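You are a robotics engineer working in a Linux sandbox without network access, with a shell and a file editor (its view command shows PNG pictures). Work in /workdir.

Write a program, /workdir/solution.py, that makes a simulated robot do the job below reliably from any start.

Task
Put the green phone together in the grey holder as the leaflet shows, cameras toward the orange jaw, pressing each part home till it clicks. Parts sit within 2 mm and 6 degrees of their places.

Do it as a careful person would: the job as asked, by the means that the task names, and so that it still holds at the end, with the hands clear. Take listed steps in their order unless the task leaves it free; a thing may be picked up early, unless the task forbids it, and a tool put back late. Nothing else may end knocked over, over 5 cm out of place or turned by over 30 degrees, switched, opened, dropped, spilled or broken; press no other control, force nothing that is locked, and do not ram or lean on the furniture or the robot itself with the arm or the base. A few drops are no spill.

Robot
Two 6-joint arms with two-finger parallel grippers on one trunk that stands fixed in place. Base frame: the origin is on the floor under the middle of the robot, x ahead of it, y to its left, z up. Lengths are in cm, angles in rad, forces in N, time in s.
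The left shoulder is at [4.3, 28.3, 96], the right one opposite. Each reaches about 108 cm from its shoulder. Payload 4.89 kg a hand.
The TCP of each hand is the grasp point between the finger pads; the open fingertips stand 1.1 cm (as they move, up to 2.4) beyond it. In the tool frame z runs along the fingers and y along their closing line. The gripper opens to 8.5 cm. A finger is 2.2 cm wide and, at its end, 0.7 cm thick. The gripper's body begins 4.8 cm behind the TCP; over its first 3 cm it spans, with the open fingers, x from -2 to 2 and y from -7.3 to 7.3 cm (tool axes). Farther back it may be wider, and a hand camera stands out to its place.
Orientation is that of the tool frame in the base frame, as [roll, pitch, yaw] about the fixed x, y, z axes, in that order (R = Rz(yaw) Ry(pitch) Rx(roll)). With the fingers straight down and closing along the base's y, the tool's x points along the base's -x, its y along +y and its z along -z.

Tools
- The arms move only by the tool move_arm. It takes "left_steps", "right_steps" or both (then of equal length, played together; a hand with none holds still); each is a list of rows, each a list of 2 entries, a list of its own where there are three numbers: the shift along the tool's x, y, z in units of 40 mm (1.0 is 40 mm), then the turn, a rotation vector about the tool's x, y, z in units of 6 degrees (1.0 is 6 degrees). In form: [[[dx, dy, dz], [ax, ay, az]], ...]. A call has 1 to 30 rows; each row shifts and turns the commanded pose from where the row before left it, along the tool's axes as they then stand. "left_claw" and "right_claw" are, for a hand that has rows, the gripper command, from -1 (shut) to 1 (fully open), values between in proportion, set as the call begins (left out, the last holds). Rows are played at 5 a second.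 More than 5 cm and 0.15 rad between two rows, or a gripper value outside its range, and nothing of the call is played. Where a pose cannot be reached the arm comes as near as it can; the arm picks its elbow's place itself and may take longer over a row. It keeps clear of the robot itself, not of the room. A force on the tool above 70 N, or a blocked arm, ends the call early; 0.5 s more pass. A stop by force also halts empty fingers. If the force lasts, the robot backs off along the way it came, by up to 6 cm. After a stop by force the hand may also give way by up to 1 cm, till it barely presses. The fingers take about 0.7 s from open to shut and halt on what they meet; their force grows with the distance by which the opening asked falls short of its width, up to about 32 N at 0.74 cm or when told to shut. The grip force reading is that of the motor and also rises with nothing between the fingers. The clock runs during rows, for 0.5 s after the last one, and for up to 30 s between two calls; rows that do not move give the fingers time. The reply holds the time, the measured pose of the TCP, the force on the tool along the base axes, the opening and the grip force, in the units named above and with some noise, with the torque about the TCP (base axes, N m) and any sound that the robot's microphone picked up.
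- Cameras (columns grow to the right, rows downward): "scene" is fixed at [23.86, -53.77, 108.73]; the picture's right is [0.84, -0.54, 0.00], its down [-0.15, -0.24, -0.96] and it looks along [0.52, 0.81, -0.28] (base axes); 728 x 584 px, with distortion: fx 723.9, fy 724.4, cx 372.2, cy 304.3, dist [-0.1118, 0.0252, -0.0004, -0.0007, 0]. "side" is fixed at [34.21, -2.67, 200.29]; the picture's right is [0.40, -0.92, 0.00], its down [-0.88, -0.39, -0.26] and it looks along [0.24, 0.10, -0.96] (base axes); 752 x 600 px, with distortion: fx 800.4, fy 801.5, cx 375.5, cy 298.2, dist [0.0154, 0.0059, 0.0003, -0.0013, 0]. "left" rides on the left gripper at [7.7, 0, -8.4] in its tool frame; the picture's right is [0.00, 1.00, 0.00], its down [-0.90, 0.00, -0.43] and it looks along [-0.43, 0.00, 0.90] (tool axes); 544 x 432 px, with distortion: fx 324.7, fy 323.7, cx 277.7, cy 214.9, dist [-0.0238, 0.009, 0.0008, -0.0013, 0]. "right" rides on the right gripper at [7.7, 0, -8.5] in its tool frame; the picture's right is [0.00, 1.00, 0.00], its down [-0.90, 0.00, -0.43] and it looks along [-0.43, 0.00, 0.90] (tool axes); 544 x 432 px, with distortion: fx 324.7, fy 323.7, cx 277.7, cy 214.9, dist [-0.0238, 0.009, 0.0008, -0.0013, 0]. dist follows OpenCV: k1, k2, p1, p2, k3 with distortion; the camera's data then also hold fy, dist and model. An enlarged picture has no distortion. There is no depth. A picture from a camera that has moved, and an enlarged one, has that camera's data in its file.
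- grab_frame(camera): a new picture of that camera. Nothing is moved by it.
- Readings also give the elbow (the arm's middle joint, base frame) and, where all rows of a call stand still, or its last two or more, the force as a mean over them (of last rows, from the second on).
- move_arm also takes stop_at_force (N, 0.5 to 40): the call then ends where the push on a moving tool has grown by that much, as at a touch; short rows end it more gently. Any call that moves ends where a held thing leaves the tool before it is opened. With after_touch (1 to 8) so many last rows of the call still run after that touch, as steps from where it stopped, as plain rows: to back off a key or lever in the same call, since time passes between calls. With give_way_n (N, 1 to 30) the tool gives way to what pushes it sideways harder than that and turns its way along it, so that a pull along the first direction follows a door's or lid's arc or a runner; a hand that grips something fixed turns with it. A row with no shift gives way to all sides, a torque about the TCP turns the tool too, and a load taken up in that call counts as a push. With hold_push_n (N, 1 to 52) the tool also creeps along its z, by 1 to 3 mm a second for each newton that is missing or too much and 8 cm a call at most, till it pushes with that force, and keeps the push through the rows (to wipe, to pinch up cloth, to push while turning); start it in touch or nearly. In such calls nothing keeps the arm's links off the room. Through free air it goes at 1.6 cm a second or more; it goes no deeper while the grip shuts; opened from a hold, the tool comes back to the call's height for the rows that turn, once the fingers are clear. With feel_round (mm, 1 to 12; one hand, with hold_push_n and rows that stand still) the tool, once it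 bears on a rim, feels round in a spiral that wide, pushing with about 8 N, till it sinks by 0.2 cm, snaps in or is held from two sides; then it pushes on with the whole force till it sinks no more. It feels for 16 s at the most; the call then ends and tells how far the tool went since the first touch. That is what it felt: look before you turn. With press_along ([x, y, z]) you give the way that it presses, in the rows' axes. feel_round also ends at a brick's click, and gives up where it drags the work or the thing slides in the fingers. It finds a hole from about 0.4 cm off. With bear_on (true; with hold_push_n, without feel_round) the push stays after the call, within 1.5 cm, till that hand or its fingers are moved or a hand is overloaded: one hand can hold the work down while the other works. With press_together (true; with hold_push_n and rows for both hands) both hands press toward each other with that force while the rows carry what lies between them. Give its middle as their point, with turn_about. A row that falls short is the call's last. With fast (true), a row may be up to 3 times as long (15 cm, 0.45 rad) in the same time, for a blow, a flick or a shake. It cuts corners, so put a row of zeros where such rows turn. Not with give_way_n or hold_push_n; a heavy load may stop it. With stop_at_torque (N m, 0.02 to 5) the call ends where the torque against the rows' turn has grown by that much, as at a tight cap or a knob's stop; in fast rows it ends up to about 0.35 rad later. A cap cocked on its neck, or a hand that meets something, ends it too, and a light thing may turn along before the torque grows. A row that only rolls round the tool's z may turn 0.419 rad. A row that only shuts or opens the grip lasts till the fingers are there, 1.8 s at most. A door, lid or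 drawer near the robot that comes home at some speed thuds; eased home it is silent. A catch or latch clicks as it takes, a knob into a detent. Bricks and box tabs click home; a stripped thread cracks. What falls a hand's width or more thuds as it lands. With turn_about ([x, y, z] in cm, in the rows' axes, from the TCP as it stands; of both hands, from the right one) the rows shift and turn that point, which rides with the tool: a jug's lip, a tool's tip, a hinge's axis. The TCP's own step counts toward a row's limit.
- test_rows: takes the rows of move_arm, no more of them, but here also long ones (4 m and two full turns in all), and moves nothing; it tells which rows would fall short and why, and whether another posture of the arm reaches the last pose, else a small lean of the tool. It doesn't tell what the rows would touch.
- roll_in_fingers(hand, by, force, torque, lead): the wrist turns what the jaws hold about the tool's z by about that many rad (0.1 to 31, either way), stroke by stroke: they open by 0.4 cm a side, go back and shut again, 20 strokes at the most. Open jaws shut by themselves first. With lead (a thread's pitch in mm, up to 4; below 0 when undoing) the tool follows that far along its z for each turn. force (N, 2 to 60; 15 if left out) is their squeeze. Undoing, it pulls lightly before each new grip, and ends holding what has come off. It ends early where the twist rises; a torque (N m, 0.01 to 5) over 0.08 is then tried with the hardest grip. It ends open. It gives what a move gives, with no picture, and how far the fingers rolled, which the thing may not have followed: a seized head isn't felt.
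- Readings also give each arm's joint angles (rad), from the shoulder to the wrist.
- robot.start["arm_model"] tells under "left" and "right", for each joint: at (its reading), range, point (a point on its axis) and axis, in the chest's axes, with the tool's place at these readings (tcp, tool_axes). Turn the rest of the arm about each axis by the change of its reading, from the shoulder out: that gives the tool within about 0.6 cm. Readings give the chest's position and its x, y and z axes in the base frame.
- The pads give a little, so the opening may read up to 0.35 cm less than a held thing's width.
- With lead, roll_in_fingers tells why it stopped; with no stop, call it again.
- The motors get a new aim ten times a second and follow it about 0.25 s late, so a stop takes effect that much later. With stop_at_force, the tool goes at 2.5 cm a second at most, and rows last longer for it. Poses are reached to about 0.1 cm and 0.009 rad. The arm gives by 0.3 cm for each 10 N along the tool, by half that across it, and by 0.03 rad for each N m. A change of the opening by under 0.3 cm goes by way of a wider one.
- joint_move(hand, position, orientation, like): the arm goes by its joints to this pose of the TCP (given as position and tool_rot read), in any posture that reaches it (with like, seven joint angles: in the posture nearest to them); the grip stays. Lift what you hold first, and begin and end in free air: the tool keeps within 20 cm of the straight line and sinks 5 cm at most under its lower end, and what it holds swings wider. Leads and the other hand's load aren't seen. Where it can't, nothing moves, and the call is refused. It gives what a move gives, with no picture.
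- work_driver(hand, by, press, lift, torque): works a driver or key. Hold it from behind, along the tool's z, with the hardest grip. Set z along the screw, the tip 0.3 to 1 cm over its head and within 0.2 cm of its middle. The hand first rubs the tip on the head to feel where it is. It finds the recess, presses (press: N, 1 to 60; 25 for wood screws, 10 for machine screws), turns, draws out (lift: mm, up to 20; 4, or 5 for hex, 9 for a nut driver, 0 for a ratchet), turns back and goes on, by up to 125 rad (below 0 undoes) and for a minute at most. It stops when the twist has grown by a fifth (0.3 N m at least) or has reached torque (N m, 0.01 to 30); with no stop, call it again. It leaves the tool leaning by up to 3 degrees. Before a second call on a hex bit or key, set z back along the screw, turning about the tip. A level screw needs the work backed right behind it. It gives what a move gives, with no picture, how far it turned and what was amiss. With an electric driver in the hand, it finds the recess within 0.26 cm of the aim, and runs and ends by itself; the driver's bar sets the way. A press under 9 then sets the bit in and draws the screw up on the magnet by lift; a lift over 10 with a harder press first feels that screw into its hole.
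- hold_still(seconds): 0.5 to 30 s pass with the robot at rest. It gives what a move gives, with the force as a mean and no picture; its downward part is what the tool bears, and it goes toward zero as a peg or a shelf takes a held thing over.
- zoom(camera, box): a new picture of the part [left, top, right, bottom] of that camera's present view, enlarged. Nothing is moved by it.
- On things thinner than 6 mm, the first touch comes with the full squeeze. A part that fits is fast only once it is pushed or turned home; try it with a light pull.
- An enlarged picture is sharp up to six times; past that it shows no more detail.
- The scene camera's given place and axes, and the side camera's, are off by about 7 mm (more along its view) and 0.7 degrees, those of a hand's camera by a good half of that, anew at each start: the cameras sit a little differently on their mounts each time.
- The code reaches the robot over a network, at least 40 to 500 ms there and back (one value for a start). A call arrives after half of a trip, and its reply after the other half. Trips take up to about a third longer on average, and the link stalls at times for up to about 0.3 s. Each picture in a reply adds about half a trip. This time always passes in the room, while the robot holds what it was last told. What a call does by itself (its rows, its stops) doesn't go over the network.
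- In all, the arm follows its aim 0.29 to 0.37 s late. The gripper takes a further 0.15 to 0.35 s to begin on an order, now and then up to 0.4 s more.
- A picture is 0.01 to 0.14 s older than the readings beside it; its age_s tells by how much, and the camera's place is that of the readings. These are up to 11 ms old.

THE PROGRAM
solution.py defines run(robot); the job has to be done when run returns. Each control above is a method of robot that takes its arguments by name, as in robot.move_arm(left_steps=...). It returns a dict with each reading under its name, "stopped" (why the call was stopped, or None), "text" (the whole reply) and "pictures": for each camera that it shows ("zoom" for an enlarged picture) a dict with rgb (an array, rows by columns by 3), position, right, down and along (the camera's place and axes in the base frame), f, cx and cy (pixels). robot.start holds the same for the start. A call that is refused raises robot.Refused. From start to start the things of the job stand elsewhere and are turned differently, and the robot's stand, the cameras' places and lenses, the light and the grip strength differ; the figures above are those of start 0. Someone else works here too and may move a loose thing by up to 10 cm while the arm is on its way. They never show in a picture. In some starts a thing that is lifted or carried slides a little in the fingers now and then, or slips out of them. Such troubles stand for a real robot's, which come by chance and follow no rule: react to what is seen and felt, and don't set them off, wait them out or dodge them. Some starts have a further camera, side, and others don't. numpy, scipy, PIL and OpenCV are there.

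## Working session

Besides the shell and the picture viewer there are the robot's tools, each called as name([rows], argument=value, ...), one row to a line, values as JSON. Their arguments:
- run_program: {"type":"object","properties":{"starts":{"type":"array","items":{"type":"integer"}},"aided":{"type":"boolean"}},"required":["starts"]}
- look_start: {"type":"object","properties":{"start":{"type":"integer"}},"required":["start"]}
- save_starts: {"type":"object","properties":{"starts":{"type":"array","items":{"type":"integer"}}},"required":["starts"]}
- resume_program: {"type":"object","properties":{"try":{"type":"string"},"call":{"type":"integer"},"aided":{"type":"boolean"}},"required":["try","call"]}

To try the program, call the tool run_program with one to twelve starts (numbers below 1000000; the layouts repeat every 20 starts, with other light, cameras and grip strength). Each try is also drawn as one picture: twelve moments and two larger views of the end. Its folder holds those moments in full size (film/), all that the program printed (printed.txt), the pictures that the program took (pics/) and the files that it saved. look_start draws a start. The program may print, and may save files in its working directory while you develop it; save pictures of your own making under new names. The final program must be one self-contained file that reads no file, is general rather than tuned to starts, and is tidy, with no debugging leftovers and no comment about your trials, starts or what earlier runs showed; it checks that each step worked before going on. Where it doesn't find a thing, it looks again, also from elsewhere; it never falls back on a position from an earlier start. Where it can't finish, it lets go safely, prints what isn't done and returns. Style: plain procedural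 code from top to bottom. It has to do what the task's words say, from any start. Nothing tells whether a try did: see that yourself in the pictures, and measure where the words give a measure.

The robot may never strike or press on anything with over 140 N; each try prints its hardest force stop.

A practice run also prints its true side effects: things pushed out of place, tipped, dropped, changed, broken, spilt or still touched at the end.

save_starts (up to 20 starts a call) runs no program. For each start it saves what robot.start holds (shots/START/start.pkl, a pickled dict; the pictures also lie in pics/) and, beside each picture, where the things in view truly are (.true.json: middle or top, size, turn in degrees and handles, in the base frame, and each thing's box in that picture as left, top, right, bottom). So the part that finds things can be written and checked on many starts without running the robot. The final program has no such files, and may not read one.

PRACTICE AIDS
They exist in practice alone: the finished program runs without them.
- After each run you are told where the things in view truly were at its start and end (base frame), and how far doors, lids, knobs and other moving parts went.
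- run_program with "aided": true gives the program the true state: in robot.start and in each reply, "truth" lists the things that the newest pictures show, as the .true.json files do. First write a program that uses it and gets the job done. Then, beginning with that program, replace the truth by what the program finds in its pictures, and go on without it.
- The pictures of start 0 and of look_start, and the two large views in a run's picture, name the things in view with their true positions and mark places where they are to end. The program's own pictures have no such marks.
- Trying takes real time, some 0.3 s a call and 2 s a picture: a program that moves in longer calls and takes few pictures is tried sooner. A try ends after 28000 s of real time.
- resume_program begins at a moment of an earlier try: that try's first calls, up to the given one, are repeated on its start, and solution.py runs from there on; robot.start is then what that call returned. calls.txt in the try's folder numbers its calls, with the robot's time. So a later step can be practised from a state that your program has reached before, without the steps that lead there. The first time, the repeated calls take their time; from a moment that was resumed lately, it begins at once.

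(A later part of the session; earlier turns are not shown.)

View /workdir/runs/031_start119/film.png

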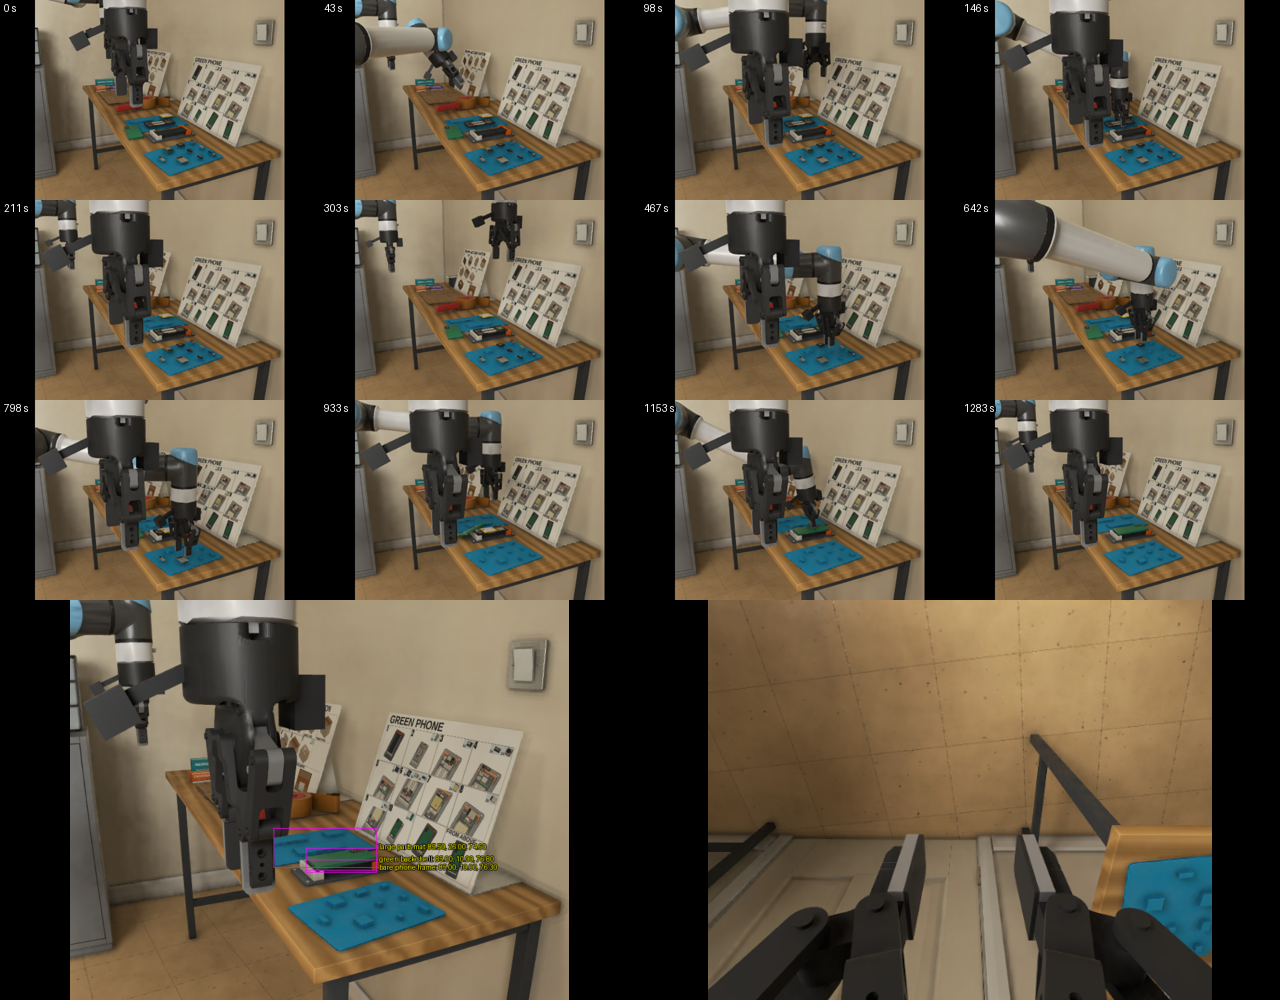

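```bash
cd /workdir; python3 - <<'E'
import glob,re
for d in sorted(glob.glob('runs/031_start*'),key=lambda s:int(s.split('start')[1])):
    L=[l.split() for l in open(d+'/calls.txt')]
    s=''.join('z' if l[-1]=='zoom' else 'm' for l in L)
    runs=[len(x) for x in s.split('z')]
    print(d[9:], 'zooms', s.count('z'), ' '.join(map(str,runs[14:])) if d.endswith(('119','87')) else '')
E
```

```text
start84 zooms 145 
start85 zooms 146 
start86 zooms 142 
start87 zooms 137 1 1 1 7 5 1 6 1 1 1 1 1 1 1 2 1 1 1 1 1 1 1 1 1 7 12 1 5 1 1 1 1 1 11 11 1 5 1 1 1 1 1 8 9 1 6 1 1 1 1 1 9 3 5 1 5 1 1 1 1 1 5 9 1 5 1 1 1 1 1 7 8 5 1 5 1 1 1 1 1 7 6 1 5 1 2 1 1 1 9 12 1 5 1 2 1 1 1 6 4 6 1 5 1 1 1 1 1 6 3 6 1 5 1 2 1 1 1 9 12 1 5 1 3
start88 zooms 134 
start89 zooms 137 
start90 zooms 147 
start91 zooms 141 
start96 zooms 136 
start97 zooms 137 
start100 zooms 147 
start119 zooms 197 1 1 1 1 1 1 2 1 1 1 1 1 1 2 1 1 1 1 1 2 1 1 1 10 5 1 6 1 1 1 1 1 1 1 2 1 1 1 1 1 1 2 1 1 6 11 1 7 1 2 2 1 1 8 10 5 1 6 1 2 2 1 1 10 12 1 6 1 2 2 1 1 9 12 1 7 1 2 1 1 1 6 12 1 6 1 1 1 1 1 7 10 12 1 5 1 1 1 1 1 12 12 1 7 1 2 1 1 1 7 5 10 12 1 7 1 2 2 1 1 9 12 1 5 1 2 1 1 1 7 6 1 5 1 2 1 1 1 10 1 1 1 1 1 1 8 1 1 1 1 2 1 1 2 1 1 2 1 1 7 1 1 1 1 1 1 1 1 1 1 1 1 1 7 1 1 1 1 6 5 1 5 1 92
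```

```bash
cd /workdir && md5sum solution.py my/sol_final031.py && wc -l solution.py && python3 -m py_compile solution.py && echo compiled && grep -nE "open\(|imwrite|pickle|np\.load|np\.save|truth|TODO|debug" solution.py; grep -nE "^import|^from" solution.py; ls runs | tail -15; for d in runs/031_*; do echo "== $d"; cat $d/printed.txt | tail -5; done
```

```text
d61a14a105825e3e7a7446e550df8de3  solution.py
d61a14a105825e3e7a7446e550df8de3  my/sol_final031.py
1062 solution.py
compiled
8:import cv2
9:import numpy as np
10:from numpy.linalg import inv, norm
11:from scipy import fft
12:from scipy.optimize import least_squares
13:from scipy.spatial.transform import Rotation
030_start81
030_start82
030_start83
031_start100
031_start119
031_start84
031_start85
031_start86
031_start87
031_start88
031_start89
031_start90
031_start91
031_start96
031_start97
== runs/031_start100
The phone is together.
== runs/031_start119
The phone is together.
== runs/031_start84
The phone is together.
== runs/031_start85
The phone is together.
== runs/031_start86
The phone is together.
== runs/031_start87
The phone is together.
== runs/031_start88
The phone is together.
== runs/031_start89
The phone is together.
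== runs/031_start90
The phone is together.
== runs/031_start91
The phone is together.
== runs/031_start96
The phone is together.
== runs/031_start97
The phone is together.
```

```bash
cd /workdir && for d in runs/031_*; do n=$(wc -l < $d/calls.txt); z=$(grep -c zoom $d/calls.txt); m=$(grep -c move_arm $d/calls.txt); echo "$d calls=$n zooms=$z moves=$m last: $(tail -1 $d/calls.txt)"; done; ls runs/031_start119 runs/031_start119/film
```

```text
runs/031_start100 calls=634 zooms=147 moves=487 last: 634 1046.2 s move_arm
runs/031_start119 calls=816 zooms=197 moves=619 last: 816 1283.2 s move_arm
runs/031_start84 calls=600 zooms=145 moves=455 last: 600 986.7 s move_arm
runs/031_start85 calls=585 zooms=146 moves=439 last: 585 938.7 s move_arm
runs/031_start86 calls=603 zooms=142 moves=461 last: 603 999.9 s move_arm
runs/031_start87 calls=513 zooms=137 moves=376 last: 513 754.2 s move_arm
runs/031_start88 calls=533 zooms=134 moves=399 last: 533 729.8 s move_arm
runs/031_start89 calls=574 zooms=137 moves=437 last: 574 935.6 s move_arm
runs/031_start90 calls=576 zooms=147 moves=429 last: 576 1027.0 s move_arm
runs/031_start91 calls=571 zooms=141 moves=430 last: 571 942.7 s move_arm
runs/031_start96 calls=531 zooms=136 moves=395 last: 531 792.8 s move_arm
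runs/031_start97 calls=543 zooms=137 moves=406 last: 543 1017.4 s move_arm
runs/031_start119:
calls.txt
film.png
printed.txt
solution.pyls: cannot access 'runs/031_start119/film': No such file or directory
```

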